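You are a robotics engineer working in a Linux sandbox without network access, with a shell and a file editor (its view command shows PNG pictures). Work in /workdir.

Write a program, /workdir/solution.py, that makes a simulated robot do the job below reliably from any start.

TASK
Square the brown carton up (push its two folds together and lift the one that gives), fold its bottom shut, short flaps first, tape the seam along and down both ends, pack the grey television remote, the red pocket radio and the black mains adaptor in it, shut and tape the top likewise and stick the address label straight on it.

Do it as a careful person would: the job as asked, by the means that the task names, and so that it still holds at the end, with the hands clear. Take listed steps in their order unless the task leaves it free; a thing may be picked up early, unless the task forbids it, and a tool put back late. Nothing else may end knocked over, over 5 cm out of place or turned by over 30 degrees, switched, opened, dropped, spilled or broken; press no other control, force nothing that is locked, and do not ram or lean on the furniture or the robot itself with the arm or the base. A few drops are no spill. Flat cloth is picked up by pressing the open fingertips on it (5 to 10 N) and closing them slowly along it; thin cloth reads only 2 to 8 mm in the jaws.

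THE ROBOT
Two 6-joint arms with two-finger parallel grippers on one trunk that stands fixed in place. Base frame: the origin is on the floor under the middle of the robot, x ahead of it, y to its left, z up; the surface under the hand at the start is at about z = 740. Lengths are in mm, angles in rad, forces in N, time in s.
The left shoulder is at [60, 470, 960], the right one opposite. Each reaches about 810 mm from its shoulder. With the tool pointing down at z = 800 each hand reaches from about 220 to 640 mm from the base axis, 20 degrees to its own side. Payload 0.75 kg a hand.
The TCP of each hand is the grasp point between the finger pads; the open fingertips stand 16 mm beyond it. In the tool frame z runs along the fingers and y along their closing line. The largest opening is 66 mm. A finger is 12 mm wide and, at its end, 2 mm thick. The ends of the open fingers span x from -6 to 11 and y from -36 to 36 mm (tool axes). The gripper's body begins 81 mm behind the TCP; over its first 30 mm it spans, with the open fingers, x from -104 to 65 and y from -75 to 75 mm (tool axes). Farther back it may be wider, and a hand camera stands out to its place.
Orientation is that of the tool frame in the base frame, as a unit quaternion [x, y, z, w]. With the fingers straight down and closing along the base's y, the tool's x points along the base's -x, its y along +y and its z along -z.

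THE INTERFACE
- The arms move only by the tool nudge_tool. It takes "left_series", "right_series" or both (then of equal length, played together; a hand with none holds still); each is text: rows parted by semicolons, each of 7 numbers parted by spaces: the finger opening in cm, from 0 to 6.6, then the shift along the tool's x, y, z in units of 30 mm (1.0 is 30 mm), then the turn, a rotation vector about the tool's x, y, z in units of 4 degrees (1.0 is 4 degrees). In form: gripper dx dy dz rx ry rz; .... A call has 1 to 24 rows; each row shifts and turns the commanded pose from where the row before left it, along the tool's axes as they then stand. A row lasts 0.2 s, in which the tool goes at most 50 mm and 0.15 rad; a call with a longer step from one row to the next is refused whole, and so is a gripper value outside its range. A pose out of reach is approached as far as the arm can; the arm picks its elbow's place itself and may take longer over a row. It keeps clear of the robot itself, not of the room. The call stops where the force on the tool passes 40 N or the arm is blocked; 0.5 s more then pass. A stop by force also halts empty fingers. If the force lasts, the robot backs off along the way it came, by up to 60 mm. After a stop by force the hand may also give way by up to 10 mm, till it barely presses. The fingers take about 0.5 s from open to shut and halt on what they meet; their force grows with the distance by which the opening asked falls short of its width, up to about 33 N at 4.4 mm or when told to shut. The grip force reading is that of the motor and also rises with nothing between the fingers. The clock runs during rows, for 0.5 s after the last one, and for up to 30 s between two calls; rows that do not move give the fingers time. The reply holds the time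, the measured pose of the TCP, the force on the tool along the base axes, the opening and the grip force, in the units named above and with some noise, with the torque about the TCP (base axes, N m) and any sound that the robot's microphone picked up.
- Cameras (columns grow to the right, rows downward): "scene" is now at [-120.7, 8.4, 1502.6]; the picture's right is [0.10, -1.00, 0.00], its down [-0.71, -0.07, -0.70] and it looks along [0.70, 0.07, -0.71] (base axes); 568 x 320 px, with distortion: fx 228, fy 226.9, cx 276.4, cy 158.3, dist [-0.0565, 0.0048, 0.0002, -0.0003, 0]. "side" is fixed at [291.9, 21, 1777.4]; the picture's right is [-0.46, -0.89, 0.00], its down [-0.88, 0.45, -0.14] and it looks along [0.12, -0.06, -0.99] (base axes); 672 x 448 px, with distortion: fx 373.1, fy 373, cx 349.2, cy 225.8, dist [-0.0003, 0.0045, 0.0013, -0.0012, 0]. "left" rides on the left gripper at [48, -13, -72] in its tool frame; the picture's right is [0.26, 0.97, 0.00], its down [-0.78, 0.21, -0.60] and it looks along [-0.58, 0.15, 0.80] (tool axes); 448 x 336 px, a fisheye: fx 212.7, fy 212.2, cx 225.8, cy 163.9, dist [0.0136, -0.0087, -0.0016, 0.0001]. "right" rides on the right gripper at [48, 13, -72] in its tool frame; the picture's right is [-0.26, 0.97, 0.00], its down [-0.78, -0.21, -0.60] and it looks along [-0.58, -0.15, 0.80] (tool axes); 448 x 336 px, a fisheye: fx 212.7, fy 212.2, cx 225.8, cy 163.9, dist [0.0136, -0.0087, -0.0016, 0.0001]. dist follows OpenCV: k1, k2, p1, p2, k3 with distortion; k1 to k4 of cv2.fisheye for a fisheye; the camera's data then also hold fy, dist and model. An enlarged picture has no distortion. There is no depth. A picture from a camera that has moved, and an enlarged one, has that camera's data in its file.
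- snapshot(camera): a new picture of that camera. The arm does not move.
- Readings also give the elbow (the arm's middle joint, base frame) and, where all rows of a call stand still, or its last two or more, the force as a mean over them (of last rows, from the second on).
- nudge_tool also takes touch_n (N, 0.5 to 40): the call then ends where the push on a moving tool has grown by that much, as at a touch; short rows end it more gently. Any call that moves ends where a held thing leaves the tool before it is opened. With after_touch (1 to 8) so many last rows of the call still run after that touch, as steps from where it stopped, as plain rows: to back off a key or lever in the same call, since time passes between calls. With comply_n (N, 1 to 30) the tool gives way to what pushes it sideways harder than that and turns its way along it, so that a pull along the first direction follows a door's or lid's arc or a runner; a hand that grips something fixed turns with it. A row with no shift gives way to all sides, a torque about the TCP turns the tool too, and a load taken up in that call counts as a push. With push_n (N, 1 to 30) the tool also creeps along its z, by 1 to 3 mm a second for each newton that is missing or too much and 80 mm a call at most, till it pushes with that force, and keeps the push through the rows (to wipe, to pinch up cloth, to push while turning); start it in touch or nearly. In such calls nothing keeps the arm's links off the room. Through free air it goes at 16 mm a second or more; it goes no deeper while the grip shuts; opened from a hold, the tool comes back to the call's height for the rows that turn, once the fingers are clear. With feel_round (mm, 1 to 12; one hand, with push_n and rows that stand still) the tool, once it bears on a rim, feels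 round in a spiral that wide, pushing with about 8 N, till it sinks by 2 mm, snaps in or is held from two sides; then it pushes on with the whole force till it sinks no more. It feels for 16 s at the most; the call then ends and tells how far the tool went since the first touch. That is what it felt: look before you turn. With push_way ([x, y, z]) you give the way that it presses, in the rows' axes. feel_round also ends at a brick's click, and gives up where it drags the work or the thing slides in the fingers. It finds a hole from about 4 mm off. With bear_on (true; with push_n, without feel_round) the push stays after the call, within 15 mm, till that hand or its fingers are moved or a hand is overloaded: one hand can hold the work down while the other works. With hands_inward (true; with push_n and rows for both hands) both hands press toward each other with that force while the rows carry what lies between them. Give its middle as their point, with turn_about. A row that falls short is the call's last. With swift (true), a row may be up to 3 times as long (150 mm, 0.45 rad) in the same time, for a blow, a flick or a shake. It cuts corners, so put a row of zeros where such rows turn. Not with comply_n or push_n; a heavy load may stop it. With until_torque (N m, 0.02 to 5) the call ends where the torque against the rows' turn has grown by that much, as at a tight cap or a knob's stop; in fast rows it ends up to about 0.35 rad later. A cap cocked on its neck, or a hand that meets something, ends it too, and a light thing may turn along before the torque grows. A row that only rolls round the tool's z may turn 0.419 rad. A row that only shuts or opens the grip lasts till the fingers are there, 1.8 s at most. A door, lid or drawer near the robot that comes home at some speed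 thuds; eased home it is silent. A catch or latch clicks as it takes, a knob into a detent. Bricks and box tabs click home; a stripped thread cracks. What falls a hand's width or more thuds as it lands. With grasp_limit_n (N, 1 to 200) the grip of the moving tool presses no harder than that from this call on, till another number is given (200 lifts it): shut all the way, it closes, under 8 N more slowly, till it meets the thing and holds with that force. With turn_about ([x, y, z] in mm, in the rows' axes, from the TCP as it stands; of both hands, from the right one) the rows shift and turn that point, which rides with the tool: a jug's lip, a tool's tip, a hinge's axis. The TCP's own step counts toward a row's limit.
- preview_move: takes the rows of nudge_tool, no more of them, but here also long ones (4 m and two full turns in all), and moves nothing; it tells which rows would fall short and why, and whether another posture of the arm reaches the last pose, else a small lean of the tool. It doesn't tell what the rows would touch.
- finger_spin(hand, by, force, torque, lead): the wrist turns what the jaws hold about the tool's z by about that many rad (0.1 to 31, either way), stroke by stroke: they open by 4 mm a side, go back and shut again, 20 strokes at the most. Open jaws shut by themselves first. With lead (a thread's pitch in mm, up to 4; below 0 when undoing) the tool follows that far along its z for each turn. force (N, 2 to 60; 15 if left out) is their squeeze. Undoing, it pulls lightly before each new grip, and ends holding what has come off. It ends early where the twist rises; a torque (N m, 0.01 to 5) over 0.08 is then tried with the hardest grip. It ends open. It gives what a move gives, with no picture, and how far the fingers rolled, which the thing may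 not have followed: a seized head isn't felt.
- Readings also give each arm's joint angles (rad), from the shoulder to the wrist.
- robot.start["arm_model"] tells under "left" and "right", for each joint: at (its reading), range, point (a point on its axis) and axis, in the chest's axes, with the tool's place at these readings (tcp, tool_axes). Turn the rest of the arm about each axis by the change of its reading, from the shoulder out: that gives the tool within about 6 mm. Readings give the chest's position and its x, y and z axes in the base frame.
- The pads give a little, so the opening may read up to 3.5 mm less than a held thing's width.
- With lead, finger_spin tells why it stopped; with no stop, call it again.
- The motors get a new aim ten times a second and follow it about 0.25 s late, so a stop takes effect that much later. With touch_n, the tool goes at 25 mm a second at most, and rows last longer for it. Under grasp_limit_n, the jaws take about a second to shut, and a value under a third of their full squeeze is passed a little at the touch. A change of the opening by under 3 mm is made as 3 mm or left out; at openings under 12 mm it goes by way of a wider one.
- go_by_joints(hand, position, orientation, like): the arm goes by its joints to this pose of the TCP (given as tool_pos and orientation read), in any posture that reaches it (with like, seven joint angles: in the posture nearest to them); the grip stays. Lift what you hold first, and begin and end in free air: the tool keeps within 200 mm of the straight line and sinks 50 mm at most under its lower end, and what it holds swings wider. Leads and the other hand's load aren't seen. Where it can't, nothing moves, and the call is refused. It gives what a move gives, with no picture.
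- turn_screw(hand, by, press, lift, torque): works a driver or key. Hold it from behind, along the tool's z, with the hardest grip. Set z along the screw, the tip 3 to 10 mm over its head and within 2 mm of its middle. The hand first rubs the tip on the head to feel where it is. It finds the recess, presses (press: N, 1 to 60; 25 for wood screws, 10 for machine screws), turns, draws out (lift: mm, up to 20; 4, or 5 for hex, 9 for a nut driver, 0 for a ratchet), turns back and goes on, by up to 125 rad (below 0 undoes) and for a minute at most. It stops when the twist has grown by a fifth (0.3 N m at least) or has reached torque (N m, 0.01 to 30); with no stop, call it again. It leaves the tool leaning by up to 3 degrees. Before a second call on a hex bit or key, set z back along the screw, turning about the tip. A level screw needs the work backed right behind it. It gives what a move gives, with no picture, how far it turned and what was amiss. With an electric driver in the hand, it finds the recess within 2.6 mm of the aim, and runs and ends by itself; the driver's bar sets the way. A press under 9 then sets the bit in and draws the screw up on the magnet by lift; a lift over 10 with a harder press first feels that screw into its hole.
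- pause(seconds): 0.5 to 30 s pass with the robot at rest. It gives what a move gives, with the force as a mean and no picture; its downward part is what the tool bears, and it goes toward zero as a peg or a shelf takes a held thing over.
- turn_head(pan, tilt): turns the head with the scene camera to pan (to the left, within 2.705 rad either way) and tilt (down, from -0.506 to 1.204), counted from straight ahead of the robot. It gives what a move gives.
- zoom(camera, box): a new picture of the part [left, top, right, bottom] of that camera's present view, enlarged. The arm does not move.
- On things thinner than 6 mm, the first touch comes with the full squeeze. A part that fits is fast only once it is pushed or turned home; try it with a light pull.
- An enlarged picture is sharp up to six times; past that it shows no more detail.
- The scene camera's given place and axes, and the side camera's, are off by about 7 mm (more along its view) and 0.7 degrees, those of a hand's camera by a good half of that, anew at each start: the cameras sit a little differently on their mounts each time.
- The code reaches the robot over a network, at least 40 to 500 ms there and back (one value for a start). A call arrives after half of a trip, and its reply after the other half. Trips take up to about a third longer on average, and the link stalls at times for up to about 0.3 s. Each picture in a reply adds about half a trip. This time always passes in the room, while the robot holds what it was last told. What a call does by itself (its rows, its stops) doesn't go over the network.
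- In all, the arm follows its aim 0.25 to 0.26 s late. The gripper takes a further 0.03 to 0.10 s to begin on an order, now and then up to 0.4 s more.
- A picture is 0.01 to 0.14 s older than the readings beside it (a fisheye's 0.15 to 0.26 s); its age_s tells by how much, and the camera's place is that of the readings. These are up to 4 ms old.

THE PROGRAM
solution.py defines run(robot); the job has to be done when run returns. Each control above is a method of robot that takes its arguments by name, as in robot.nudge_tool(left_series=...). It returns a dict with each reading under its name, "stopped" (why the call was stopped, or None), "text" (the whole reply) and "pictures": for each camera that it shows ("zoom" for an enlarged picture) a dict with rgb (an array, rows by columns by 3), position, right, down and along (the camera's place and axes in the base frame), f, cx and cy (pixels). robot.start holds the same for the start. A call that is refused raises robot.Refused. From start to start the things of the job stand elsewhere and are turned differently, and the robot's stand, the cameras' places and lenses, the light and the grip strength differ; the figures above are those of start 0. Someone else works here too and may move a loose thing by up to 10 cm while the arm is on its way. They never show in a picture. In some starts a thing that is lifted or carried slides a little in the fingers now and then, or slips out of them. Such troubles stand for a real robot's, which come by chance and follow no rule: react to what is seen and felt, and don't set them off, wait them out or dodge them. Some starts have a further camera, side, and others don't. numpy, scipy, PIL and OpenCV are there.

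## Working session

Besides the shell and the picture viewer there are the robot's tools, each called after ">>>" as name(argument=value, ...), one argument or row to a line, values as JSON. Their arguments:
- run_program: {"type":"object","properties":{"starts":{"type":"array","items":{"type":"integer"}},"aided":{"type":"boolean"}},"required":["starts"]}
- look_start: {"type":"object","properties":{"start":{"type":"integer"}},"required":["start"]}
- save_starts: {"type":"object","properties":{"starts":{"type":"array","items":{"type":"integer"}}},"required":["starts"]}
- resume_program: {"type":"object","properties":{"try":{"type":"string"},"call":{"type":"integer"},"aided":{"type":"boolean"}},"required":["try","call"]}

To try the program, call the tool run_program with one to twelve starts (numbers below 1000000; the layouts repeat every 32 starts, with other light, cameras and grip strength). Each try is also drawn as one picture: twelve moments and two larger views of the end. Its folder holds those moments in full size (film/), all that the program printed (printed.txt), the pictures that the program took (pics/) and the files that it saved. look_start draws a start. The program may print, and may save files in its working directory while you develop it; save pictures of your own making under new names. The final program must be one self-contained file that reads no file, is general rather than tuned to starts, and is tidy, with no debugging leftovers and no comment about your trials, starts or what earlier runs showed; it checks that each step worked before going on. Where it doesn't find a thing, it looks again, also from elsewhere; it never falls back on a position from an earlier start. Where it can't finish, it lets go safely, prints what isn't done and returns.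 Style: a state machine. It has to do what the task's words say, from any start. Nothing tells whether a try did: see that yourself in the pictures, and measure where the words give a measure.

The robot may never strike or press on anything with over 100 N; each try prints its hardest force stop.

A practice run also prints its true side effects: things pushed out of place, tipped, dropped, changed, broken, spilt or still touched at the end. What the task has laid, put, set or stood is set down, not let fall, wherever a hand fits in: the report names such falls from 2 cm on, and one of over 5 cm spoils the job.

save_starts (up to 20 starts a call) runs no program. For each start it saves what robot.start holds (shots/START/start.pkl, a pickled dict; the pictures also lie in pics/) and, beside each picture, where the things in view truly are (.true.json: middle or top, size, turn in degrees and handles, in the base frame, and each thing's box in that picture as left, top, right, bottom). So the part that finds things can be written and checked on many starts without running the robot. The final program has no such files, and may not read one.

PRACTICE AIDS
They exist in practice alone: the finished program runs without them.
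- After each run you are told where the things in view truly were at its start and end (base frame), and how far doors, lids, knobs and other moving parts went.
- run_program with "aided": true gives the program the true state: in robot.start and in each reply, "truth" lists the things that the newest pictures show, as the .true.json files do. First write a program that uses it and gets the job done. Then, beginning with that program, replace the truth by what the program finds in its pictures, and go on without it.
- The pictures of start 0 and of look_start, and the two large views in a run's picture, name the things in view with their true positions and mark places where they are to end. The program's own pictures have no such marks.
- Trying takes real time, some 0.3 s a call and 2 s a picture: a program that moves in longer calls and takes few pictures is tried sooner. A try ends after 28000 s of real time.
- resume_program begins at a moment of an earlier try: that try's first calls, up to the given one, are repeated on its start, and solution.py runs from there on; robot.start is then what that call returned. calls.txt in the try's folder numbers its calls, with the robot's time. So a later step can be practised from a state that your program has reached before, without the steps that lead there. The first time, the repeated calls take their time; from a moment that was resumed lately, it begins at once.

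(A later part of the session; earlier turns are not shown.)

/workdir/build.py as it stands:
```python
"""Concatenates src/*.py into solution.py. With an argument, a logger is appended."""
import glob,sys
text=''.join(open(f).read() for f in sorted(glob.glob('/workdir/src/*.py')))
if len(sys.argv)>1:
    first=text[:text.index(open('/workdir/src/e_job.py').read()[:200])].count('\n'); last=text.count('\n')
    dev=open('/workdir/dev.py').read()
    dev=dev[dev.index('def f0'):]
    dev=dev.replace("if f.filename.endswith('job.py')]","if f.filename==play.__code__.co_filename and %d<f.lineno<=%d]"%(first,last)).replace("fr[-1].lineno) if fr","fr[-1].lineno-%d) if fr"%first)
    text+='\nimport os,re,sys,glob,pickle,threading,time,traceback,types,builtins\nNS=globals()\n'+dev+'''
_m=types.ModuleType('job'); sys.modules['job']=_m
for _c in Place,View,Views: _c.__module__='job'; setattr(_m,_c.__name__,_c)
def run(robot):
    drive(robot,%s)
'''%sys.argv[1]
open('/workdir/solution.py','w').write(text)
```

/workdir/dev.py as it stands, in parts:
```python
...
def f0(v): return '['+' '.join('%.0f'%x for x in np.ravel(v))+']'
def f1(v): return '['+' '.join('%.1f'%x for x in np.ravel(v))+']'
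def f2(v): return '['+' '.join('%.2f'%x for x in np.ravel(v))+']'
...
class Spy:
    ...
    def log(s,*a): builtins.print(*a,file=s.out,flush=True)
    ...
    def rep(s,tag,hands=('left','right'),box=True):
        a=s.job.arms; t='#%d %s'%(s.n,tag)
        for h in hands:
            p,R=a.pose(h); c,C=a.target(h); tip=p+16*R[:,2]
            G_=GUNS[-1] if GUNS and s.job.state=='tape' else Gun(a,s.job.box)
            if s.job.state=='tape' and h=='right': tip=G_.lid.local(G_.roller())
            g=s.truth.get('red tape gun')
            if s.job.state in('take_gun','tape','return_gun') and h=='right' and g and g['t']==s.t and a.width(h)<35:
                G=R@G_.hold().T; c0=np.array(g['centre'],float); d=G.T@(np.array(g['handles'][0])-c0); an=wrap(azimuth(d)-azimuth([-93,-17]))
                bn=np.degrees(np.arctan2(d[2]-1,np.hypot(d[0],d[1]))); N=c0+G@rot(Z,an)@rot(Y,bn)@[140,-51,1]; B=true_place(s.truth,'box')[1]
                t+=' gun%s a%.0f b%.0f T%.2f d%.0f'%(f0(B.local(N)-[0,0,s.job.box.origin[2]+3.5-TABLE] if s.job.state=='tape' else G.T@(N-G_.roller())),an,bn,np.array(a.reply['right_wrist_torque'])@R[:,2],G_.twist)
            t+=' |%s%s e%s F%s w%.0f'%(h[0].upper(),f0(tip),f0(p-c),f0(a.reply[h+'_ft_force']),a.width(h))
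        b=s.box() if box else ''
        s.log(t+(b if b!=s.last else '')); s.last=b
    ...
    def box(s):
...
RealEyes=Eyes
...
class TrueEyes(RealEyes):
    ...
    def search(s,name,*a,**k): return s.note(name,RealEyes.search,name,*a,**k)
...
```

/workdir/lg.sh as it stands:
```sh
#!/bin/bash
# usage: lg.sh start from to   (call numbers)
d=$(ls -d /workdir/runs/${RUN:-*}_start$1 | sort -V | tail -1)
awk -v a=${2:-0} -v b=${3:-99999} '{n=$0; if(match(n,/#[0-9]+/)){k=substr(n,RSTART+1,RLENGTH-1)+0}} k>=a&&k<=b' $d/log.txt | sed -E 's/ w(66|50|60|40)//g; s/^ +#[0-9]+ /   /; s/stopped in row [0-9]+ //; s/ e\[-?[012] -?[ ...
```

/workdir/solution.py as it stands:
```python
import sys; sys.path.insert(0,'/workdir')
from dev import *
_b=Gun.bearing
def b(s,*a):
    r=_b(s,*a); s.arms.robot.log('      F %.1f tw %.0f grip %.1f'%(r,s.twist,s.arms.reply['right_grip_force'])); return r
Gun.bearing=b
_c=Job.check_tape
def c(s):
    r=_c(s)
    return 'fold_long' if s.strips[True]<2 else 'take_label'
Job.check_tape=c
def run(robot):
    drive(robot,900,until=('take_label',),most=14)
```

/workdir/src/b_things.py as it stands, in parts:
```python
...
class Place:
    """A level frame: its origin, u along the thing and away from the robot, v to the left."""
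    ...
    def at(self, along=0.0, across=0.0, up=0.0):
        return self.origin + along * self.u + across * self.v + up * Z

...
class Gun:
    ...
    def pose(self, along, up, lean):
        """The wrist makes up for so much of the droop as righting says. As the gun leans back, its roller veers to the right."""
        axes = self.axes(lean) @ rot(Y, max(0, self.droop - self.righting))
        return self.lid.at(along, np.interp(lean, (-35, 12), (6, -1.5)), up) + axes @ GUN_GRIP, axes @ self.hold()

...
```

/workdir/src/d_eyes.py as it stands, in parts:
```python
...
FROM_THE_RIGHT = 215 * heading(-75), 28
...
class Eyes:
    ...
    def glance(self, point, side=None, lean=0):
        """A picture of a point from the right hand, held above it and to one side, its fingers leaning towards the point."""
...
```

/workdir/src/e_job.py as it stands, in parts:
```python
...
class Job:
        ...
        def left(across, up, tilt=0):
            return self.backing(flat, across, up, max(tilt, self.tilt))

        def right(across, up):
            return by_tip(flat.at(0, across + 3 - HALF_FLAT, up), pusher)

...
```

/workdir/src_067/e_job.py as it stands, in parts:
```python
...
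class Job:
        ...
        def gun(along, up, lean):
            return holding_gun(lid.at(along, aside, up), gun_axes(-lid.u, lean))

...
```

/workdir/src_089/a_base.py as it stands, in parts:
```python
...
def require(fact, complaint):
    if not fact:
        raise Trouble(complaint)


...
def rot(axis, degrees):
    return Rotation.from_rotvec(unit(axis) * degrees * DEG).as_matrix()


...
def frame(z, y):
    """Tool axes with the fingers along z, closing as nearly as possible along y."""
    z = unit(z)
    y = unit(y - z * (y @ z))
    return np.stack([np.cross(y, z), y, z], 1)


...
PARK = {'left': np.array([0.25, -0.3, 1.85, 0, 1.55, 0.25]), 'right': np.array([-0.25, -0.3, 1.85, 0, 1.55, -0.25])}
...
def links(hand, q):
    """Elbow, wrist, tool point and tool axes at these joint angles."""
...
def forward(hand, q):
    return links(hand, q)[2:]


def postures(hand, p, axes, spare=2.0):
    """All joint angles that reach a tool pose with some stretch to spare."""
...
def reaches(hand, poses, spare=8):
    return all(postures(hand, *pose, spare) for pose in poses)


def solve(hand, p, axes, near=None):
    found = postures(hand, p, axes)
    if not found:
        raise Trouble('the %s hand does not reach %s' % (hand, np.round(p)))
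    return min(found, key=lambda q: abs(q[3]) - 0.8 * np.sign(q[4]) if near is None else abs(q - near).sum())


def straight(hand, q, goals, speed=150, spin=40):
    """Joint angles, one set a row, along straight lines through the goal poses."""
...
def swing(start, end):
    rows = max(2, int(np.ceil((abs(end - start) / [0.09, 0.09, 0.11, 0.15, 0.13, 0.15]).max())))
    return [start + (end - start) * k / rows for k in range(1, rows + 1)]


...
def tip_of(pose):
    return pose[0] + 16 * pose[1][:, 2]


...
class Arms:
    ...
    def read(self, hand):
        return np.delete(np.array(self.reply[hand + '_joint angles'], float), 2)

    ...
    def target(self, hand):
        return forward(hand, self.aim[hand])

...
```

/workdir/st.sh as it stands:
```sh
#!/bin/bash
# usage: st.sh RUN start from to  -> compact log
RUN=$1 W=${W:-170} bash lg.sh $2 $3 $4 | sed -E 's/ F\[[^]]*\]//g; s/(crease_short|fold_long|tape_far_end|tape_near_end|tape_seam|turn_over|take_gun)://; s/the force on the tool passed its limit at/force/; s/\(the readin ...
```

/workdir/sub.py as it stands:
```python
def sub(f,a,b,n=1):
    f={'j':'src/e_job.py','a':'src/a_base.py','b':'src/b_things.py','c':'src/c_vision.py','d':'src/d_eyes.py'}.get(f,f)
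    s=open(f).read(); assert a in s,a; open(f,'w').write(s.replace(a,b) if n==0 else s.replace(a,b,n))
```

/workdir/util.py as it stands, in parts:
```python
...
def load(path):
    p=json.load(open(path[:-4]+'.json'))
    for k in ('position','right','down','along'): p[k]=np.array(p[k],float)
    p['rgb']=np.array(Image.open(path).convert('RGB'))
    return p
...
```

```bash
cd /workdir && sed -i "s/B=true_place(s.truth,'box')\[1\]/B=true_place(s.truth if 'inside' in s.truth else {'inside':dict(top=[368,-187,748],yaw=-12)},'box')[1]/" dev.py && grep -c "top=\[368" dev.py
```

```text
1
```

>>> resume_program(
  try="089_start204",
  call=537,
  aided=true,
)

```text
start 204: the program ran to its end; ended at 1424 s after 189 calls; force stops 0; side effects: none; picture: runs/092_start204/film.png
truly, at the start (base frame, mm): brown carton middle [466.0, -95.0, 742.0], turned -84.0 degrees; grey television remote middle [357.0, 114.0, 750.0], turned -92.0 degrees; brown carton inside top [426.0, -99.0, 818.0], turned -84.0 degrees; red pocket radio middle [337.0, 37.0, 754.0], turned -86.0 degrees; black mains adaptor middle [541.0, 74.0, 755.0], turned -116.0 degrees; address label middle [625.0, -92.0, 815.0], turned -83.0 degrees; brown carton back bottom flap middle [398.0, -253.0, 751.0], turned to 0.0 degrees (shut 90.0, open 0.0); brown carton right bottom flap middle [406.0, -287.0, 744.0], turned to -0.0 degrees (shut 90.0, open 0.0); brown carton back wall middle [482.0, -244.0, 751.0], turned to 178.0 degrees (shut 90.0, open 0.0); brown carton front bottom flap middle [382.0, -104.0, 742.0], turned to 0.0 degrees (shut 90.0, open 0.0); brown carton left bottom flap middle [382.0, -68.0, 748.0], turned to 0.0 degrees (shut 90.0, open 0.0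); brown carton back top flap middle [565.0, -235.0, 751.0], turned to 0.0 degrees (shut 90.0, open 0.0); brown carton left wall middle [462.0, -60.0, 748.0], turned to 2.0 degrees (shut 90.0, open 0.0); brown carton front top flap middle [549.0, -86.0, 742.0], turned to 0.0 degrees (shut 90.0, open 0.0); brown carton left top flap middle [541.0, -51.0, 748.0], turned to 0.0 degrees (shut 90.0, open 0.0); red tape gun middle [445.0, -516.0, 769.0], turned 10.0 degrees
truly, at the end (base frame, mm): brown carton middle [380.0, -105.0, 787.0], turned -10.0 degrees; address label middle [625.0, -92.0, 815.0], turned -83.0 degrees; red tape gun middle [464.0, -512.0, 769.0], turned 7.0 degrees; brown carton back top flap middle [361.0, -219.0, 833.0], turned to 90.0 degrees (shut 90.0, open 0.0); brown carton back wall middle [354.0, -256.0, 787.0], turned to 90.7 degrees (shut 90.0, open 0.0); brown carton right top flap middle [440.0, -194.0, 829.0], turned to 90.0 degrees (shut 90.0, open 0.0)
truly, parts that move: brown carton back bottom flap turns from 90 (shut) to 0 (open) degrees: 0 at the start, 0 to 90 on the way, 90 at the end; brown carton right bottom flap turns from 90 (shut) to 0 (open) degrees: -0 at the start, -0 to 89.7 on the way, 89.7 at the end; brown carton back wall turns from 90 (shut) to 0 (open) degrees: 178 at the start, 90.6 to 178 on the way, 90.7 at the end; brown carton front bottom flap turns from 90 (shut) to 0 (open) degrees: 0 at the start, 0 to 90 on the way, 90 at the end; brown carton left bottom flap turns from 90 (shut) to 0 (open) degrees: 0 at the start, 0 to 0 on the way, 0 at the end; brown carton back top flap turns from 90 (shut) to 0 (open) degrees: 0 at the start, 0 to 90.3 on the way, 90 at the end; brown carton left wall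 turns from 90 (shut) to 0 (open) degrees: 2 at the start, 2 to 89.4 on the way, 89.3 at the end; brown carton front top flap turns from 90 (shut) to 0 (open) degrees: 0 at the start, 0 to 90.3 on the way, 90.3 at the end
```

```bash
cd /workdir; grep -E "==|>>" runs/092_start204/log.txt | tr -s ' ' | tr '\n' '|'; echo; grep -oE "grip [0-9.]+" runs/092_start204/log.txt | cut -c6- | tr '\n' ' '; echo; grep -E "tape_(seam|near).*gun\[|heard" runs/092_start204/log.txt | sed -E 's/.*gun(\[[^]]*\]).*\|R(\[[^]]*\]).*/\1/; s/.*heard: //' | tr '\n' ' '
```

```text
== take_gun call 537 t 1092|== tape call 547 t 1112| #549 >> roller [ 2. 21. 0.] 0.81| #551 >> roller [ 2. -1. 0.] 0.87| #569 >> roller [2. 6. 0.] 0.66|== return_gun call 598 t 1182|== check_tape call 608 t 1207| #621 >> covered 0.62 0.2 1.0|== fold_long call 621 t 1237|== check_lid call 635 t 1264|== take_gun call 641 t 1277|== tape call 651 t 1296| #653 >> roller [-2. 29. 0.] 0.84| #655 >> roller [-4. 0. 0.] 0.86| #672 >> roller [12. 2. 0.] 0.57|== return_gun call 703 t 1368|== check_tape call 713 t 1393| #726 >> covered 0.62 0.2 1.0|== take_label call 726 t 1424|
22.1 21.8 22.4 22.4 21.6 22.0 21.7 21.8 22.2 21.7 22.1 21.8 22.1 22.2 22.0 22.0 22.3 22.4 22.3 21.4 22.2 22.4 22.1 22.4 21.8 22.0 22.5 21.3 21.6 21.5 22.4 22.0 21.9 22.0 21.8 21.9 22.1 22.4 22.3 22.1 21.7 22.0 21.9 22.0 22.3 21.9 22.2 21.8 22.3 22.0 22.2 21.6 21.5 21.6 21.5 
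rip snap, rip rip rip [100 -1 19] rip [88 1 11] rip [42 5 10] rip [21 4 10] rip [-12 13 11] [-41 14 11] [-89 14 10] [-96 15 11] snap [-131 9 -7] [-131 13 -8] [-128 13 -14] [-128 15 -17] [-128 17 -18] [-128 19 -17] [-128 19 -18] [-129 22 -30] [-129 23 -45] [-129 25 -53] [-129 25 -53] [-129 26 -53] [-133 26 -52] [-135 27 -51] [-141 27 -48] [-179 5 -57] [-178 3 52] rip snap, rip rip [98 -5 15] rip [78 2 11] rip [35 6 11] rip [14 4 11] rip [-23 19 11] [-39 21 11] [-41 20 11] [-86 22 11] [-88 23 11] [-94 24 11] snap [-135 5 -16] [-130 5 -19] [-129 3 -26] [-129 4 -29] [-130 7 -29] [-129 12 -27] [-130 11 -28] [-129 12 -40] [-129 12 -39] [-130 14 -55] [-130 15 -59] [-132 14 -57] [-136 17 -57] [-140 17 -53] [-148 19 -49] [-175 -4 -56] [-178 -7 56] 
```

```bash
cd /workdir && grep -E "tape_(seam|near|far).*gun\[|see shut|fold_long:33|tape:4" runs/092_start204/log.txt | awk '!/tape_far_end:49[01]/' | sed -E 's/ F\[[^]]*\]//; s/tape_//; s/ w2[0-9]//' | cut -c1-135 | awk 'NR<22 || (NR>32 && NR<56)'
```

```text
#548 tape:468 gun[156 16 76] a0 b6 T0.06 d0 |R[151 -3 76] e[-0 1 -5]
#550 tape:468 gun[155 -6 71] a-0 b-0 T0.06 d0 |R[151 -4 70] e[2 1 -11]
#552 far_end:488 gun[150 -4 -38] a0 b0 T0.09 d0 |R[146 -4 -37] e[-0 -0 -3]
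#553 far_end:489 gun[141 1 -49] a0 b-0 T0.11 d0 |R[138 1 -48] e[1 1 -0]
#558 far_end:493 gun[127 0 -52] a1 b0 T-0.26 d0 |R[124 1 -52] e[1 1 -3]
#559 far_end:493 gun[125 2 -55] a-1 b0 T-0.54 d5 |R[128 1 -54] e[1 1 -4]
#560 far_end:493 gun[124 6 -55] a-2 b2 T-0.64 d10 |R[130 -0 -54] e[2 -1 -5]
#561 far_end:493 gun[126 4 -56] a-3 b1 T-0.76 d15 |R[134 -0 -54] e[4 -2 -4]
#562 far_end:493 gun[125 3 -55] a-4 b1 T-0.91 d19 |R[136 -1 -54] e[4 -2 -4]
#563 far_end:493 gun[126 4 -55] a-3 b1 T-1.04 d21 |R[137 -1 -54] e[3 -3 -3]
#564 far_end:493 gun[126 4 -45] a-3 b1 T-0.93 d21 |R[136 -1 -43] e[3 -2 -4]
#565 far_end:493 gun[128 3 -44] a-3 b1 T-1.01 d22 |R[137 -1 -42] e[3 -2 -3]
#566 far_end:493 gun[127 1 -35] a-3 b1 T-1.02 d22 |R[137 -2 -32] e[4 -3 -6]
#567 far_end:493 gun[127 1 -22] a-3 b1 T-1.04 d22 |R[137 -2 -20] e[4 -3 -4]
#568 far_end:495 gun[117 7 16] a1 b1 T-0.01 d0 |R[115 1 25] e[0 3 -8]
#570 seam:502 gun[100 -1 19] a1 b-1 T-0.06 d0 |R[99 -1 28] e[-0 1 0]
#571 seam:503 gun[88 1 11] a-2 b-1 T0.56 d0 |R[97 2 15] e[1 -1 9]
#572 seam:508 gun[42 5 10] a-3 b0 T0.49 d0 |R[55 2 11] e[2 0 5]
#573 seam:509 gun[21 4 10] a-4 b-0 T0.46 d0 |R[35 3 13] e[2 0 7]
#578 seam:515 gun[-12 13 11] a-1 b1 T0.01 d0 |R[-10 9 17] e[1 -1 11]
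#579 seam:516 gun[-41 14 11] a1 b1 T-0.20 d0 |R[-47 9 13] e[3 0 6]
#591 near_end:527 gun[-129 25 -53] a-0 b3 T0.89 d-17 |R[-132 10 -53] e[-5 2 6]
#592 near_end:527 gun[-129 25 -53] a0 b3 T1.01 d-19 |R[-135 11 -55] e[-6 3 6]
#593 near_end:530 gun[-129 26 -53] a0 b4 T0.74 d-19 |R[-133 10 -53] e[-6 3 5]
#594 near_end:530 gun[-133 26 -52] a-0 b4 T0.82 d-19 |R[-135 9 -52] e[-7 2 6]
#595 near_end:530 gun[-135 27 -51] a-0 b4 T0.80 d-19 |R[-136 10 -50] e[-7 4 7]
#596 near_end:530 gun[-141 27 -48] a-1 b4 T0.94 d-19 |R[-140 11 -47] e[-10 4 9]
#597 near_end:534 gun[-179 5 -57] a-13 b-1 T0.18 d0 |R[-138 8 -43] e[1 3 6]
#598 near_end:535 gun[-178 3 52] a-11 b-1 T0.10 d0 |R[-143 6 64] e[-1 4 5]
  #614 see shut carton (2) [371 -185] y-11 s0.54
#622 fold_long:339 |L[406 -28 925] e[0 -0 0] w60 |R[342 -326 935] e[-1 1 10] F[1 -0 6] w50
  #640 see shut carton (2) [371 -186] y-12 s0.47
#652 tape:468 gun[154 22 78] a-0 b8 T0.05 d0 |R[152 -1 81] e[0 2 1]
#654 tape:468 gun[154 -7 73] a-1 b0 T0.02 d0 |R[152 -2 76] e[3 2 -5]
#656 far_end:488 gun[146 -12 -35] a-0 b-0 T0.08 d0 |R[144 -4 -31] e[-2 -1 3]
#657 far_end:489 gun[140 -5 -52] a0 b-0 T0.08 d0 |R[137 1 -48] e[-0 2 0]
#661 far_end:493 gun[125 -5 -58] a0 b0 T-0.20 d0 |R[125 1 -53] e[2 2 -4]
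#662 far_end:493 gun[125 -4 -56] a-1 b0 T-0.54 d5 |R[129 1 -53] e[2 0 -3]
#663 far_end:493 gun[124 -2 -57] a-2 b1 T-0.60 d10 |R[131 0 -52] e[2 -0 -2]
#664 far_end:493 gun[125 -5 -57] a-3 b0 T-0.83 d15 |R[134 -0 -52] e[3 -1 -1]
#665 far_end:493 gun[125 -3 -56] a-4 b1 T-0.87 d18 |R[137 -1 -51] e[4 -2 -1]
#666 far_end:493 gun[125 -7 -58] a-3 b-1 T-0.98 d20 |R[137 -1 -52] e[4 -2 -1]
#667 far_end:493 gun[127 -6 -48] a-2 b-0 T-0.85 d20 |R[135 -1 -42] e[4 -2 -4] || C[382 -109 787] y-11 sq89
#668 far_end:493 gun[126 -6 -48] a-3 b0 T-1.11 d23 |R[138 -2 -42] e[4 -2 -3]
```

```bash
cd /workdir && cat > tab4.py <<'E'
import re,glob,sys,numpy as np
for f in sorted(glob.glob('runs/08[49]_start*/log.txt')):
    t=open(f).read(); o=[]; st=''
    for l in t.split('\n'):
        if l.startswith('=='): st=l.split()[1]; o.append(' '+st[:5]+':') if st in('take_gun','check_tape','take_label') else 0
        m=re.search(r'R\[3[23]\d -5[34]\d 10[456]\d\] e\[([^\]]*)\]',l)
        if m and st in('check_lid','check_tape','fold_long','find_side','check_label'): e=m.group(1).split()[2]; o.append(e+',') if not o or o[-1].endswith(':') else 0
        m=re.search(r'take_gun:445 .*? e\[([^\]]*)\]',l)
        if m: o.append('g'+m.group(1).split()[2]+',')
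        m=re.search(r'roller \[([^\]]*)\]',l)
        if m and o[-1].startswith('g'): o.append('D%d,'%float(m.group(1).split()[1]))
    print(f[14:17],''.join(o).replace('take_:','').replace('check:','P'))
E
python3 tab4.py | cut -c1-150; cat > pl.py <<'E'
from dev import *
import pickle
d=pickle.load(open('/workdir/state/092_start204_651.pkl','rb'))
class A: pass
a=A(); a.aim=d['arms']['aim']; box=d['job']['box']
for droop in (7,13,20):
  for r in (20,15,12,9,6,3,0):
    g=Gun(a,Place(box.at(up=CARD),box.yaw)); g.droop=droop; g.righting=r
    try:
        q=solve('right',*g.pose(102,28,15),np.array([0.09,0.58,1.78,2.07,1.54,0.98]))
        P=straight('right',q,[g.pose(*s) for s in ((102, 28, 15), (35, -8, 12), (-55, -8, -35), (-112, -8, -35), (-OUT - 14, -7, -58), (-OUT, -54, -58))])
        print(droop,r,f2(np.abs(P).max(0)),'wrist',f0(links('right',P[-1])[1]),'tcp',f0(links('right',P[-1])[2]),'far',f0(links('right',solve('right',*g.pose(OUT,-48,5),q))[1]))
    except Trouble as t: print(droop,r,t)
E
python3 pl.py
```

```text
160 -1,  P-1,     
161 1,  P-1,  P 
163 0,  P-0,  P9, 8,
166 1,  P0,  P7, 6,
167 0,  P-1,  P-3, -4,
168 1,  P-1,  P4, 5,
169 1,  P-1,  P -5,
171 -0,  P-2,  P14,  P 
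173 -0,  P-2,  P8, 11,
178 2,  P-0,  P-1,     
180 0,  P-2,  P0, -1,
183 -2,  P-1,  P8, 9,
194 0, g-0,D6, P-1,
196 -1, g-1,D-3, P-1,
197 1, g1,D11, P1, g-1,D9, P5, 6,
202 -1, g2,D15, P-0, g1,D13, P1, g0,D19, P-1, g1,D12, P-0, -0,
204 -0, g1, g-0,  P0, g1,D13, P-0, g4,D16, P9, g8,D32, P13, g13,D42, P g16,D43, P g16,D44, P14, g17,
206 -0, g2,D5, P-1, g-1,D2, P4, 0,
207 -1, g1,D9, P-1, g1,D9, P-0, g1,D12, P-0, -0,
216 -0, g2,D-12, P-2,
217 -1, g-2,D5, P-2, g-3,D6, P-2, g-2,D6, P-2, g-3,D5, P-1, g-2,D5, P8, 8,
218 -2, g1,D20, P-0, P0, g0,D15, P-1, g-0,D15, P12, g9,D35, P 
219 -0, g1,D8, P1,
220 -0, g1,D2, P-0, g2,D10, P10, 10,
7 20 [1.37 0.55 2.80 2.93 1.84 1.09] wrist [105 -315 892] tcp [102 -117 920] far [501 -404 936]
7 15 [1.37 0.55 2.80 2.93 1.84 1.09] wrist [105 -315 892] tcp [102 -117 920] far [501 -404 936]
7 12 [1.37 0.55 2.80 2.93 1.84 1.09] wrist [105 -315 892] tcp [102 -117 920] far [501 -404 936]
7 9 [1.37 0.55 2.80 2.93 1.84 1.09] wrist [105 -315 892] tcp [102 -117 920] far [501 -404 936]
7 6 [1.36 0.55 2.80 2.90 1.86 1.08] wrist [107 -318 891] tcp [101 -120 920] far [500 -407 932]
7 3 [1.30 0.57 2.82 2.80 1.93 1.13] wrist [114 -327 885] tcp [99 -130 920] far [498 -414 922]
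7 0 [1.24 0.61 2.84 2.68 1.98 1.19] wrist [122 -335 880] tcp [98 -141 919] far [495 -420 912]
13 20 the right wrist cannot follow to [  88. -114.  967.]
13 15 the right wrist cannot follow to [  88. -114.  967.]
13 12 the right wrist cannot follow to [  88. -117.  967.]
13 9 [1.41 0.53 2.85 3.00 1.87 1.12] wrist [96 -329 896] tcp [99 -130 920] far [498 -420 942]
13 6 [1.35 0.56 2.87 2.89 1.95 1.12] wrist [104 -338 890] tcp [98 -141 919] far [496 -427 932]
13 3 [1.28 0.61 2.89 2.77 2.01 1.19] wrist [112 -347 884] tcp [96 -151 919] far [493 -434 921]
13 0 [1.20 0.66 2.91 2.63 2.05 1.27] wrist [120 -356 878] tcp [96 -161 918] far [491 -441 909]
20 20 the right wrist cannot follow to [  88. -114.  967.]
20 15 the right wrist cannot follow to [  85. -131.  967.]
20 12 the right wrist cannot follow to [  83. -141.  966.]
20 9 [1.41 0.57 2.93 2.99 1.98 1.11] wrist [93 -353 895] tcp [96 -155 919] far [493 -444 940]
20 6 [1.32 0.63 2.95 2.86 2.06 1.19] wrist [102 -363 888] tcp [96 -165 918] far [490 -451 928]
20 3 [1.22 0.69 2.97 2.70 2.10 1.30] wrist [111 -372 882] tcp [96 -175 916] far [488 -458 916]
20 0 [1.11 0.74 2.97 2.52 2.12 1.41] wrist [120 -380 875] tcp [96 -186 915] far [485 -464 903]
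```

```bash
cd /workdir && cat > ed3.py <<'E'
from sub import sub
sub('b',"""        self.righting = 8
""","""        self.righting = 8
        self.looseness = np.interp(arms.reply['right_grip_force'], (22, 31), (1, 0))
""")
sub('b',"""the robot. droop is how far it has turned in the jaws, and twist how far the wrist is wrung against it.
""","""the robot. droop is how far it has turned in the jaws, and twist how far the wrist is wrung against it.
    As the gun leans back its roller veers to the right, but in weak jaws it gives as much to the left.
""")
sub('b',''' as righting says. As the gun leans back, its roller veers to the right."""''',''' as righting says."""''')
sub('b',"""        return self.lid.at(along, np.interp(lean, (-35, 12), (6, -1.5)), up) + axes""","""        across = np.interp(lean, (-35, 12), (7 - 9 * self.looseness, -1.5))
        return self.lid.at(along, across, up) + axes""")
sub('j',"""-gun.lid.u, 0.06)""","""-gun.lid.u, 0.06 + 0.12 * gun.looseness)""")
sub('a','''"""Swings open hands out of the way. The first time, a move to a given pose makes the motors' aim known."""''',
 '''"""Swings open hands out of the way. Where the motors' aim is in doubt, a move to a given pose makes it known."""''')
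sub('a',"""        for h in self.adrift.intersection(hands):
""","""        self.adrift.update(h for h in hands if np.linalg.norm(self.pose(h)[0] - self.target(h)[0]) > 5)
        for h in self.adrift.intersection(hands):
""")
E
python3 ed3.py
```

```text
(no output)
```

>>> resume_program(
  try="089_start204",
  call=537,
  aided=true,
)

```text
start 204: the program ran to its end; ended at 1460 s after 214 calls; force stops 20, the hardest at 63 N; side effects: none; picture: runs/093_start204/film.png
truly, at the start (base frame, mm): brown carton middle [466.0, -95.0, 742.0], turned -84.0 degrees; grey television remote middle [357.0, 114.0, 750.0], turned -92.0 degrees; brown carton inside top [426.0, -99.0, 818.0], turned -84.0 degrees; red pocket radio middle [337.0, 37.0, 754.0], turned -86.0 degrees; black mains adaptor middle [541.0, 74.0, 755.0], turned -116.0 degrees; address label middle [625.0, -92.0, 815.0], turned -83.0 degrees; brown carton back bottom flap middle [398.0, -253.0, 751.0], turned to 0.0 degrees (shut 90.0, open 0.0); brown carton right bottom flap middle [406.0, -287.0, 744.0], turned to -0.0 degrees (shut 90.0, open 0.0); brown carton back wall middle [482.0, -244.0, 751.0], turned to 178.0 degrees (shut 90.0, open 0.0); brown carton front bottom flap middle [382.0, -104.0, 742.0], turned to 0.0 degrees (shut 90.0, open 0.0); brown carton left bottom flap middle [382.0, -68.0, 748.0], turned to 0.0 degrees (shut 90.0, open 0.0); brown carton back top flap middle [565.0, -235.0, 751.0], turned to 0.0 degrees (shut 90.0, open 0.0); brown carton left wall middle [462.0, -60.0, 748.0], turned to 2.0 degrees (shut 90.0, open 0.0); brown carton front top flap middle [549.0, -86.0, 742.0], turned to 0.0 degrees (shut 90.0, open 0.0);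 brown carton left top flap middle [541.0, -51.0, 748.0], turned to 0.0 degrees (shut 90.0, open 0.0); red tape gun middle [445.0, -516.0, 769.0], turned 10.0 degrees
truly, at the end (base frame, mm): brown carton middle [384.0, -110.0, 787.0], turned -12.0 degrees; address label middle [625.0, -92.0, 815.0], turned -83.0 degrees; red tape gun middle [536.0, -515.0, 767.0], turned 128.0 degrees; brown carton back top flap middle [362.0, -224.0, 833.0], turned to 90.3 degrees (shut 90.0, open 0.0); brown carton back wall middle [354.0, -261.0, 787.0], turned to 90.7 degrees (shut 90.0, open 0.0); brown carton right top flap middle [441.0, -201.0, 829.0], turned to 90.0 degrees (shut 90.0, open 0.0); brown carton left top flap middle [297.0, -171.0, 829.0], turned to 90.0 degrees (shut 90.0, open 0.0)
truly, parts that move: brown carton back bottom flap turns from 90 (shut) to 0 (open) degrees: 0 at the start, 0 to 90 on the way, 90 at the end; brown carton right bottom flap turns from 90 (shut) to 0 (open) degrees: -0 at the start, -0 to 89.7 on the way, 89.7 at the end; brown carton back wall turns from 90 (shut) to 0 (open) degrees: 178 at the start, 90.6 to 178 on the way, 90.7 at the end; brown carton front bottom flap turns from 90 (shut) to 0 (open) degrees: 0 at the start, 0 to 90 on the way, 90 at the end; brown carton left bottom flap turns from 90 (shut) to 0 (open) degrees: 0 at the start, 0 to 0 on the way, 0 at the end; brown carton back top flap turns from 90 (shut) to 0 (open) degrees: 0 at the start, 0 to 90.3 on the way, 90.3 at the end; brown carton left wall turns from 90 (shut) to 0 (open) degrees: 2 at the start, 2 to 89.4 on the way, 89.3 at the end; brown carton front top flap turns from 90 (shut) to 0 (open) degrees: 0 at the start, 0 to 90.3 on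 the way, 90.3 at the end
```

```bash
cd /workdir; grep -E "==|>>|take_gun:445" runs/093_start204/log.txt | cut -c1-60 | tr -s ' ' | tr '\n' '|'; echo; grep -E "tape_(seam|near).*gun\[|heard" runs/093_start204/log.txt | sed -E 's/.*gun(\[[^]]*\]).*\|R(\[[^]]*\]).*/\1/; s/.*heard: //' | tr '\n' ' '; grep -E "tape_(seam|near)|return_gun|rise" runs/093_start204/log.txt | head -34 | grep -oE "e\[[^]]*\]" | tr '\n' ' '
```

```text
== take_gun call 537 t 1092|#543 take_gun:445 |R[403 -535 782] e[-0 3 4] F[3 0 5] w66|== tape call 547 t 1112| #549 >> roller [ 0. 16. 0.] 0.84| #551 >> roller [1. 2. 0.] 0.88| #570 >> roller [2. 7. 0.] 0.69|== return_gun call 596 t 1180|== check_tape call 607 t 1207| #620 >> covered 1.0 1.0 1.0|== fold_long call 620 t 1239|== check_lid call 634 t 1265|== take_gun call 640 t 1278|#646 take_gun:445 |R[398 -541 778] e[-3 0 -0] F[-12 3 4] w66|== tape call 650 t 1297| #651 >> tape: the arm was stopped in row 6 (right hand): t|== fetch_gun call 661 t 1321| #673 >> fetch_gun: the arm was stopped in row 3 (right han|== fetch_gun call 679 t 1349| #691 >> fetch_gun: the arm was stopped in row 3 (right han|== fetch_gun call 697 t 1377| #709 >> fetch_gun: the arm was stopped in row 3 (right han|== fetch_gun call 715 t 1404| #727 >> fetch_gun: the arm was stopped in row 3 (right han|== fetch_gun call 733 t 1432| #745 >> fetch_gun: the arm was stopped in row 3 (right han| #751 >> Not done: label stuck on|
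rip snap, rip rip rip [96 -2 19] rip [87 3 11] rip [40 0 11] rip [19 2 11] rip [-18 11 10] rip, rip [-44 10 11] rip [-90 8 11] rip [-101 7 9] [-132 5 -7] [-132 6 -8] [-128 5 -13] [-129 7 -14] [-127 5 -14] [-129 8 -16] [-129 9 -15] rip [-128 11 -28] rip [-130 12 -30] [-131 13 -44] rip [-129 13 -43] snap [-129 10 -45] [-163 4 -59] [-172 -1 45] thud, thud / STOP stopped in row 6 (right hand): the held thing left the tool; the commanded pose is now the e[-0 3 0] e[2 -1 8] e[2 0 7] e[2 -1 8] e[-2 -1 -3] e[-1 -1 0] e[0 0 0] e[-0 -0 0] e[1 -0 12] e[2 2 6] e[4 0 5] e[3 1 6] e[3 1 2] e[-1 1 0] e[-3 1 0] e[-3 1 1] e[-5 2 -0] e[-5 1 0] e[-5 1 -0] e[-5 2 2] e[-5 2 -0] e[-5 2 1] e[-5 2 16] e[-6 1 13] e[1 2 15] e[-1 3 12] e[2 1 -6] e[-0 2 -1] e[-1 4 15] e[-0 3 14] e[-1 3 16] e[0 -0 3] e[-5 -2 1] 
```

```bash
cd /workdir && W=200 ./st.sh 093 204 650 680 | cut -c1-170; grep -E "STOP" runs/093_start204/log.txt | sed -n 2,4p | cut -c1-200; echo; W=140 ./st.sh 089 204 974 1055 | cut -c1-120 | head -70
```

```text
#650 451 gun[-5 3 -21] a0 b5 T0.10 d0 |R[467 -423 1181] e[3 -2 -7] w22
== tape call 650 t 1297
   heard: thud, thud / STOP (right hand) left
   >> tape: the arm was (right hand) left
#652 set_down:65 gun[159 -179 1] a-103 b53 T-0.01 d0 |R[136 -89 105] w0
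#653 withdraw:72 |L[314 -179 842] || C[384 -110 787] y-12 sq89
#654 rise:81 |L[309 -168 1036] e[-3 2 16]
#655 let_go:59 |L[325 406 1057] e[-4 5 2]
#657 withdraw:72 gun[160 -178 1] a-104 b53 T-0.01 d0 |R[135 -90 105] w14
#658 rise:81 gun[160 -178 1] a-104 b53 T0.01 d0 |R[136 -90 107] e[-2 0 3] w14
#660 let_go:59 |R[209 -343 329] e[-3 -0 5]
== fetch_gun call 661 t 1321
#665 gun_lies_ready:377 |R[318 -488 1014] || G[536 -515 767] y128 t176 h[580 -599 761]
#666 gun_lies_ready:377 |R[318 -488 1014]
#668 gun_lies_ready:377 |R[327 -538 1055]
   STOP (right hand): force 40 N (the readin
   STOP (right hand): force 52 N (the reading
   see gun (4)
   STOP (right hand): force 55 N (the reading
   STOP (right hand): force 42 N (the reading
   see fallen gun (1)
   >> fetch_gun: the arm was (right hand): force 42 N 
#674 let_go:59 |L[329 401 1059] e[-1 -0 5] || C[384 -110 787] y-12
#676 withdraw:72 |R[619 -751 1284] w65
#677 rise:81 |R[619 -751 1283] w65
#678 let_go:59 |R[326 -540 1061] e[-3 -1 6] || G[536 -515 767] y128 t176 h[580 -599 761]
== fetch_gun call 679 t 1349
     #669 STOP stopped in row 24 (right hand): the force on the tool passed its limit at 40 N (the readin
     #670 STOP stopped in row 4 (right hand): the force on the tool passed its limit at 52 N (the reading
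     #672 STOP stopped in row 3 (right hand): the force on the tool passed its limit at 55 N (the reading

#974 451 |R[465 -419 1196] e[2 2 8] w22
== tape call 974 t 1905
   heard: thud / STOP (right hand) left
   >> tape: the arm was (right hand) left
#976 set_down:65 |R[118 -174 140] e[-6 -1 8] w0
#977 withdraw:72 |L[317 -171 841]
#978 rise:81 |L[314 -170 1038] e[-3 2 18]
#979 let_go:59 |L[328 403 1056] e[-2 3 1]
#981 withdraw:72 |R[117 -173 142] e[-8 -1 10] w14
#982 rise:81 |R[117 -173 142] e[-8 -1 10] w14
#984 let_go:59 |R[195 -369 338] e[-6 -3 11]
== fetch_gun call 985 t 1928
#989 gun_lies_ready:377 |R[300 -487 1015]
#990 gun_lies_ready:377 |R[299 -487 1014]
#992 gun_lies_ready:377 |R[328 -540 1053]
   see gun (4)
#994 fetch_gun:391 |R[524 -559 1016]
#995 fetch_gun:391 |R[525 -559 1016]
#997 fetch_gun:391 |R[329 -539 1055]
#1000 fetch_gun:391 |R[570 -561 1016]
#1001 fetch_gun:391 |R[571 -561 1016]
#1004 fetch_gun:391 |R[329 -541 1055]
   see fallen gun (4) [517 -363] y143 s0.65 rest(90, 21, 55)
#1006 fetch_gun:408 |R[647 -459 1005]
#1007 fetch_gun:409 |R[640 -457 796]
   STOP (right hand): force 40 N (the reading
   STOP (right hand): force 40 N (the reading
   STOP (right hand): force 40 N (the reading
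   STOP (right hand): force 40 N (the reading
   STOP (right hand): force 40 N (the reading
#1013 fetch_gun:410 |R[634 -454 753] e[-7 3 7] w63
#1014 fetch_gun:411 |R[641 -452 753] e[-1 5 7] w36
   STOP (right hand) left
   >> fetch_gun: the arm was (right hand) left
#1016 set_down:65 |R[645 -457 991] w21
#1018 lay_gun:423 |R[481 -524 1050] w19
   STOP (right hand) left
   >> letting go: the arm was (right hand) left
#1020 let_go:59 |L[328 402 1059] e[-1 1 4]
#1022 withdraw:72 |R[587 -507 1034] w14
#1023 rise:81 |R[587 -507 1034] w14
#1024 let_go:59 |R[330 -539 1060] e[1 -0 5]
== fetch_gun call 1025 t 2019
#1029 gun_lies_ready:377 |R[300 -487 1014]
#1030 gun_lies_ready:377 |R[299 -487 1014]
#1032 gun_lies_ready:377 |R[328 -537 1055]
   see gun (4)
#1034 fetch_gun:391 |R[524 -558 1016]
#1035 fetch_gun:391 |R[524 -558 1016]
#1037 fetch_gun:391 |R[330 -538 1054]
#1040 fetch_gun:391 |R[558 -598 1016]
#1041 fetch_gun:391 |R[558 -599 1016]
#1044 fetch_gun:391 |R[329 -540 1054]
   see fallen gun (4) [506 -406] y-45 s0.69 rest(90, 21, 55)
#1045 fetch_gun:408 |R[395 -296 1003]
#1046 fetch_gun:409 |R[392 -315 789]
   STOP (right hand): force 40 N (the reading
#1048 fetch_gun:410 |R[402 -289 759] e[5 -3 10]
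#1049 fetch_gun:411 |R[404 -285 756] e[7 1 7] w48
   >> fetch_gun: the gun is not in the jaws
#1050 let_go:59 |L[328 402 1053]
#1052 withdraw:72 |R[407 -283 758] e[10 3 9] w61
#1053 rise:81 |R[393 -286 1015] e[-4 0 4] w62
#1054 let_go:59 |R[326 -538 1057] e[-3 1 2]
too many setbacks
```

View /workdir/runs/093_start204/film.png

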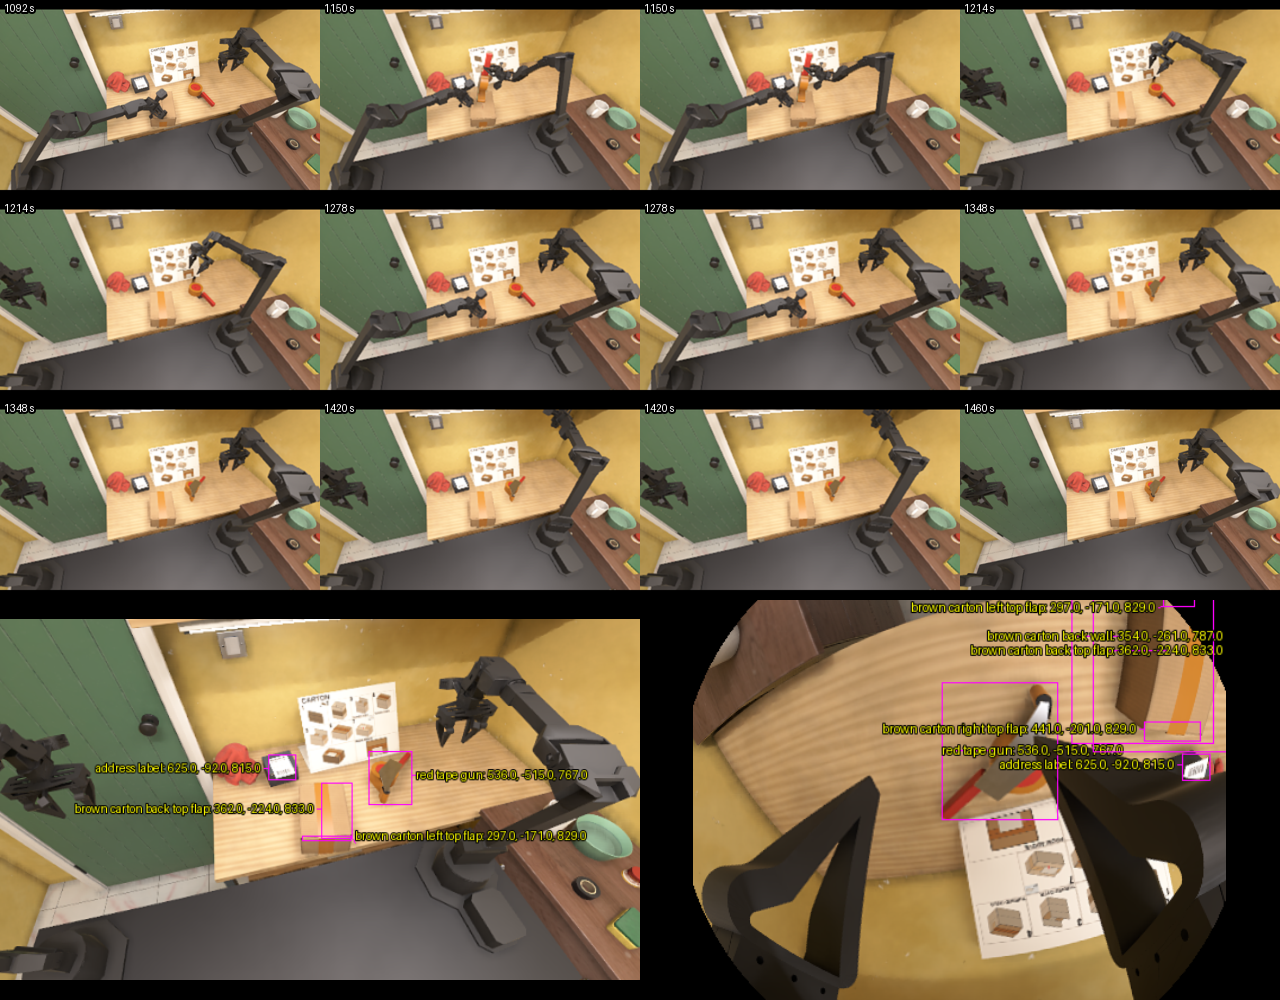

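```bash
cd /workdir && cat > ed4.py <<'E'
from sub import sub
sub('d',"""        poses = [(p, frame(z, np.cross(point - p, z))) for p in stands for z in fingers]
        arms.fly({'right': max(poses, key=lambda pose: reaches('right', [pose]))})
""","""        poses = [(p, frame(z, np.cross(point - p, z)) @ rot(Z, turn)) for turn in (0, 20, -20) for p in stands for z in fingers]
        unflipped = [pose for pose in poses if any(q[4] > 0.3 and abs(q[3]) < 1.6 for q in postures('right', *pose, 8))]
        require(unflipped, 'the right hand cannot look at %s' % np.round(point))
        arms.fly({'right': unflipped[0]})
""")
E
cat > gl.py <<'E'
from dev import *
class A:
    def __init__(s): s.aim=dict(PARK)
    def fly(s,g):
        P=swing(PARK['right'],solve('right',*g['right'])); T=np.array([tip_of(forward('right',q)) for q in P]); s.r=(T[:,0].max(),T[:,1].min(),T[:,2].max(),T[:,2].min(),P[-1]); raise KeyError
e=RealEyes(A()); bad=0;n=0;no=0
import itertools
for x,y in itertools.product(range(280,661,40),range(-620,181,50)):
    for k,st in enumerate(((),FROM_THE_RIGHT,(np.array([120.,-80,0]),))):
        if k==2 and not (440<x<540 and -230<y<-130): continue
        n+=1
        try: e.glance(np.array([x,y,760.]),*st)
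        except KeyError:
            r=e.arms.r
            if r[2]>1130 or r[0]>680 or r[3]<960: bad+=1; print(x,y,k,f0(r[:4]),f1(r[4])) if bad<7 else 0
        except Trouble as t: no+=1; print('none',x,y,k,end='; ') if no<12 else 0
print(n,bad,no)
E
python3 gl.py; python3 ed4.py; python3 gl.py
```

```text
360 -620 1 [616 -823 1296 1015] [-0.9 0.6 0.8 -2.8 -1.8 -0.1]
400 -620 1 [613 -807 1288 1015] [-0.9 0.6 0.9 -2.8 -1.8 0.0]
400 -570 1 [630 -779 1287 1016] [-0.8 0.6 0.9 -2.7 -1.8 -0.1]
440 -570 1 [645 -774 1296 1016] [-0.8 0.6 0.8 -2.7 -1.8 -0.0]
480 -520 1 [663 -756 1294 1016] [-0.7 0.7 0.8 -2.6 -1.8 0.0]
480 -470 1 [669 -741 1284 1016] [-0.6 0.6 0.9 -2.6 -1.7 -0.1]
none 640 -620 1; 344 21 1
none 640 -620 1; 344 0 1
```

```bash
cd /workdir && (time DROOP=8 timeout 200 python3 dry.py 2 4 24 6 21 23 1 3 | grep -E '!|cannot|tilt0|no room|Error' | head) 2>&1 | tail -14; python3 build.py "3400,most=14" && python3 -c "import ast;ast.parse(open('/workdir/solution.py').read())" && python3 -m pyflakes solution.py 2>/dev/null | head -5
```

```text
Traceback (most recent call last):
  File "/workdir/dry.py", line 59, in <module>
    try: getattr(j,st)()
         ~~~~~~~~~~~~~^^
  File "/workdir/src/e_job.py", line 567, in check_tape
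    print('covered', round(seam, 2), front.taped(box, near).mean(), back.taped(box, far).mean())
                                     ^^^^^^^^^^^^^^^^^^^^^^^^^^^
AttributeError: 'int' object has no attribute 'mean'

real	0m0.768s
user	0m0.958s
sys	0m0.016s
```

```bash
cd /workdir && grep -n "taped" dry.py | cut -c1-200; sed -i -E 's/(def taped\([^)]*\): *return )1/\1np.ones(3,bool)/; s/(taped=lambda[^:]*: ?)1/\1np.ones(3,bool)/' dry.py; (time DROOP=8 timeout 200 python3 dry.py $(seq 0 28) | grep -E '!|cannot|tilt0|no room|Error' | head) 2>&1 | tail -14
```

```text
27:    def taped(s,*a): return 1

real	0m31.354s
user	0m31.461s
sys	0m0.072s
```

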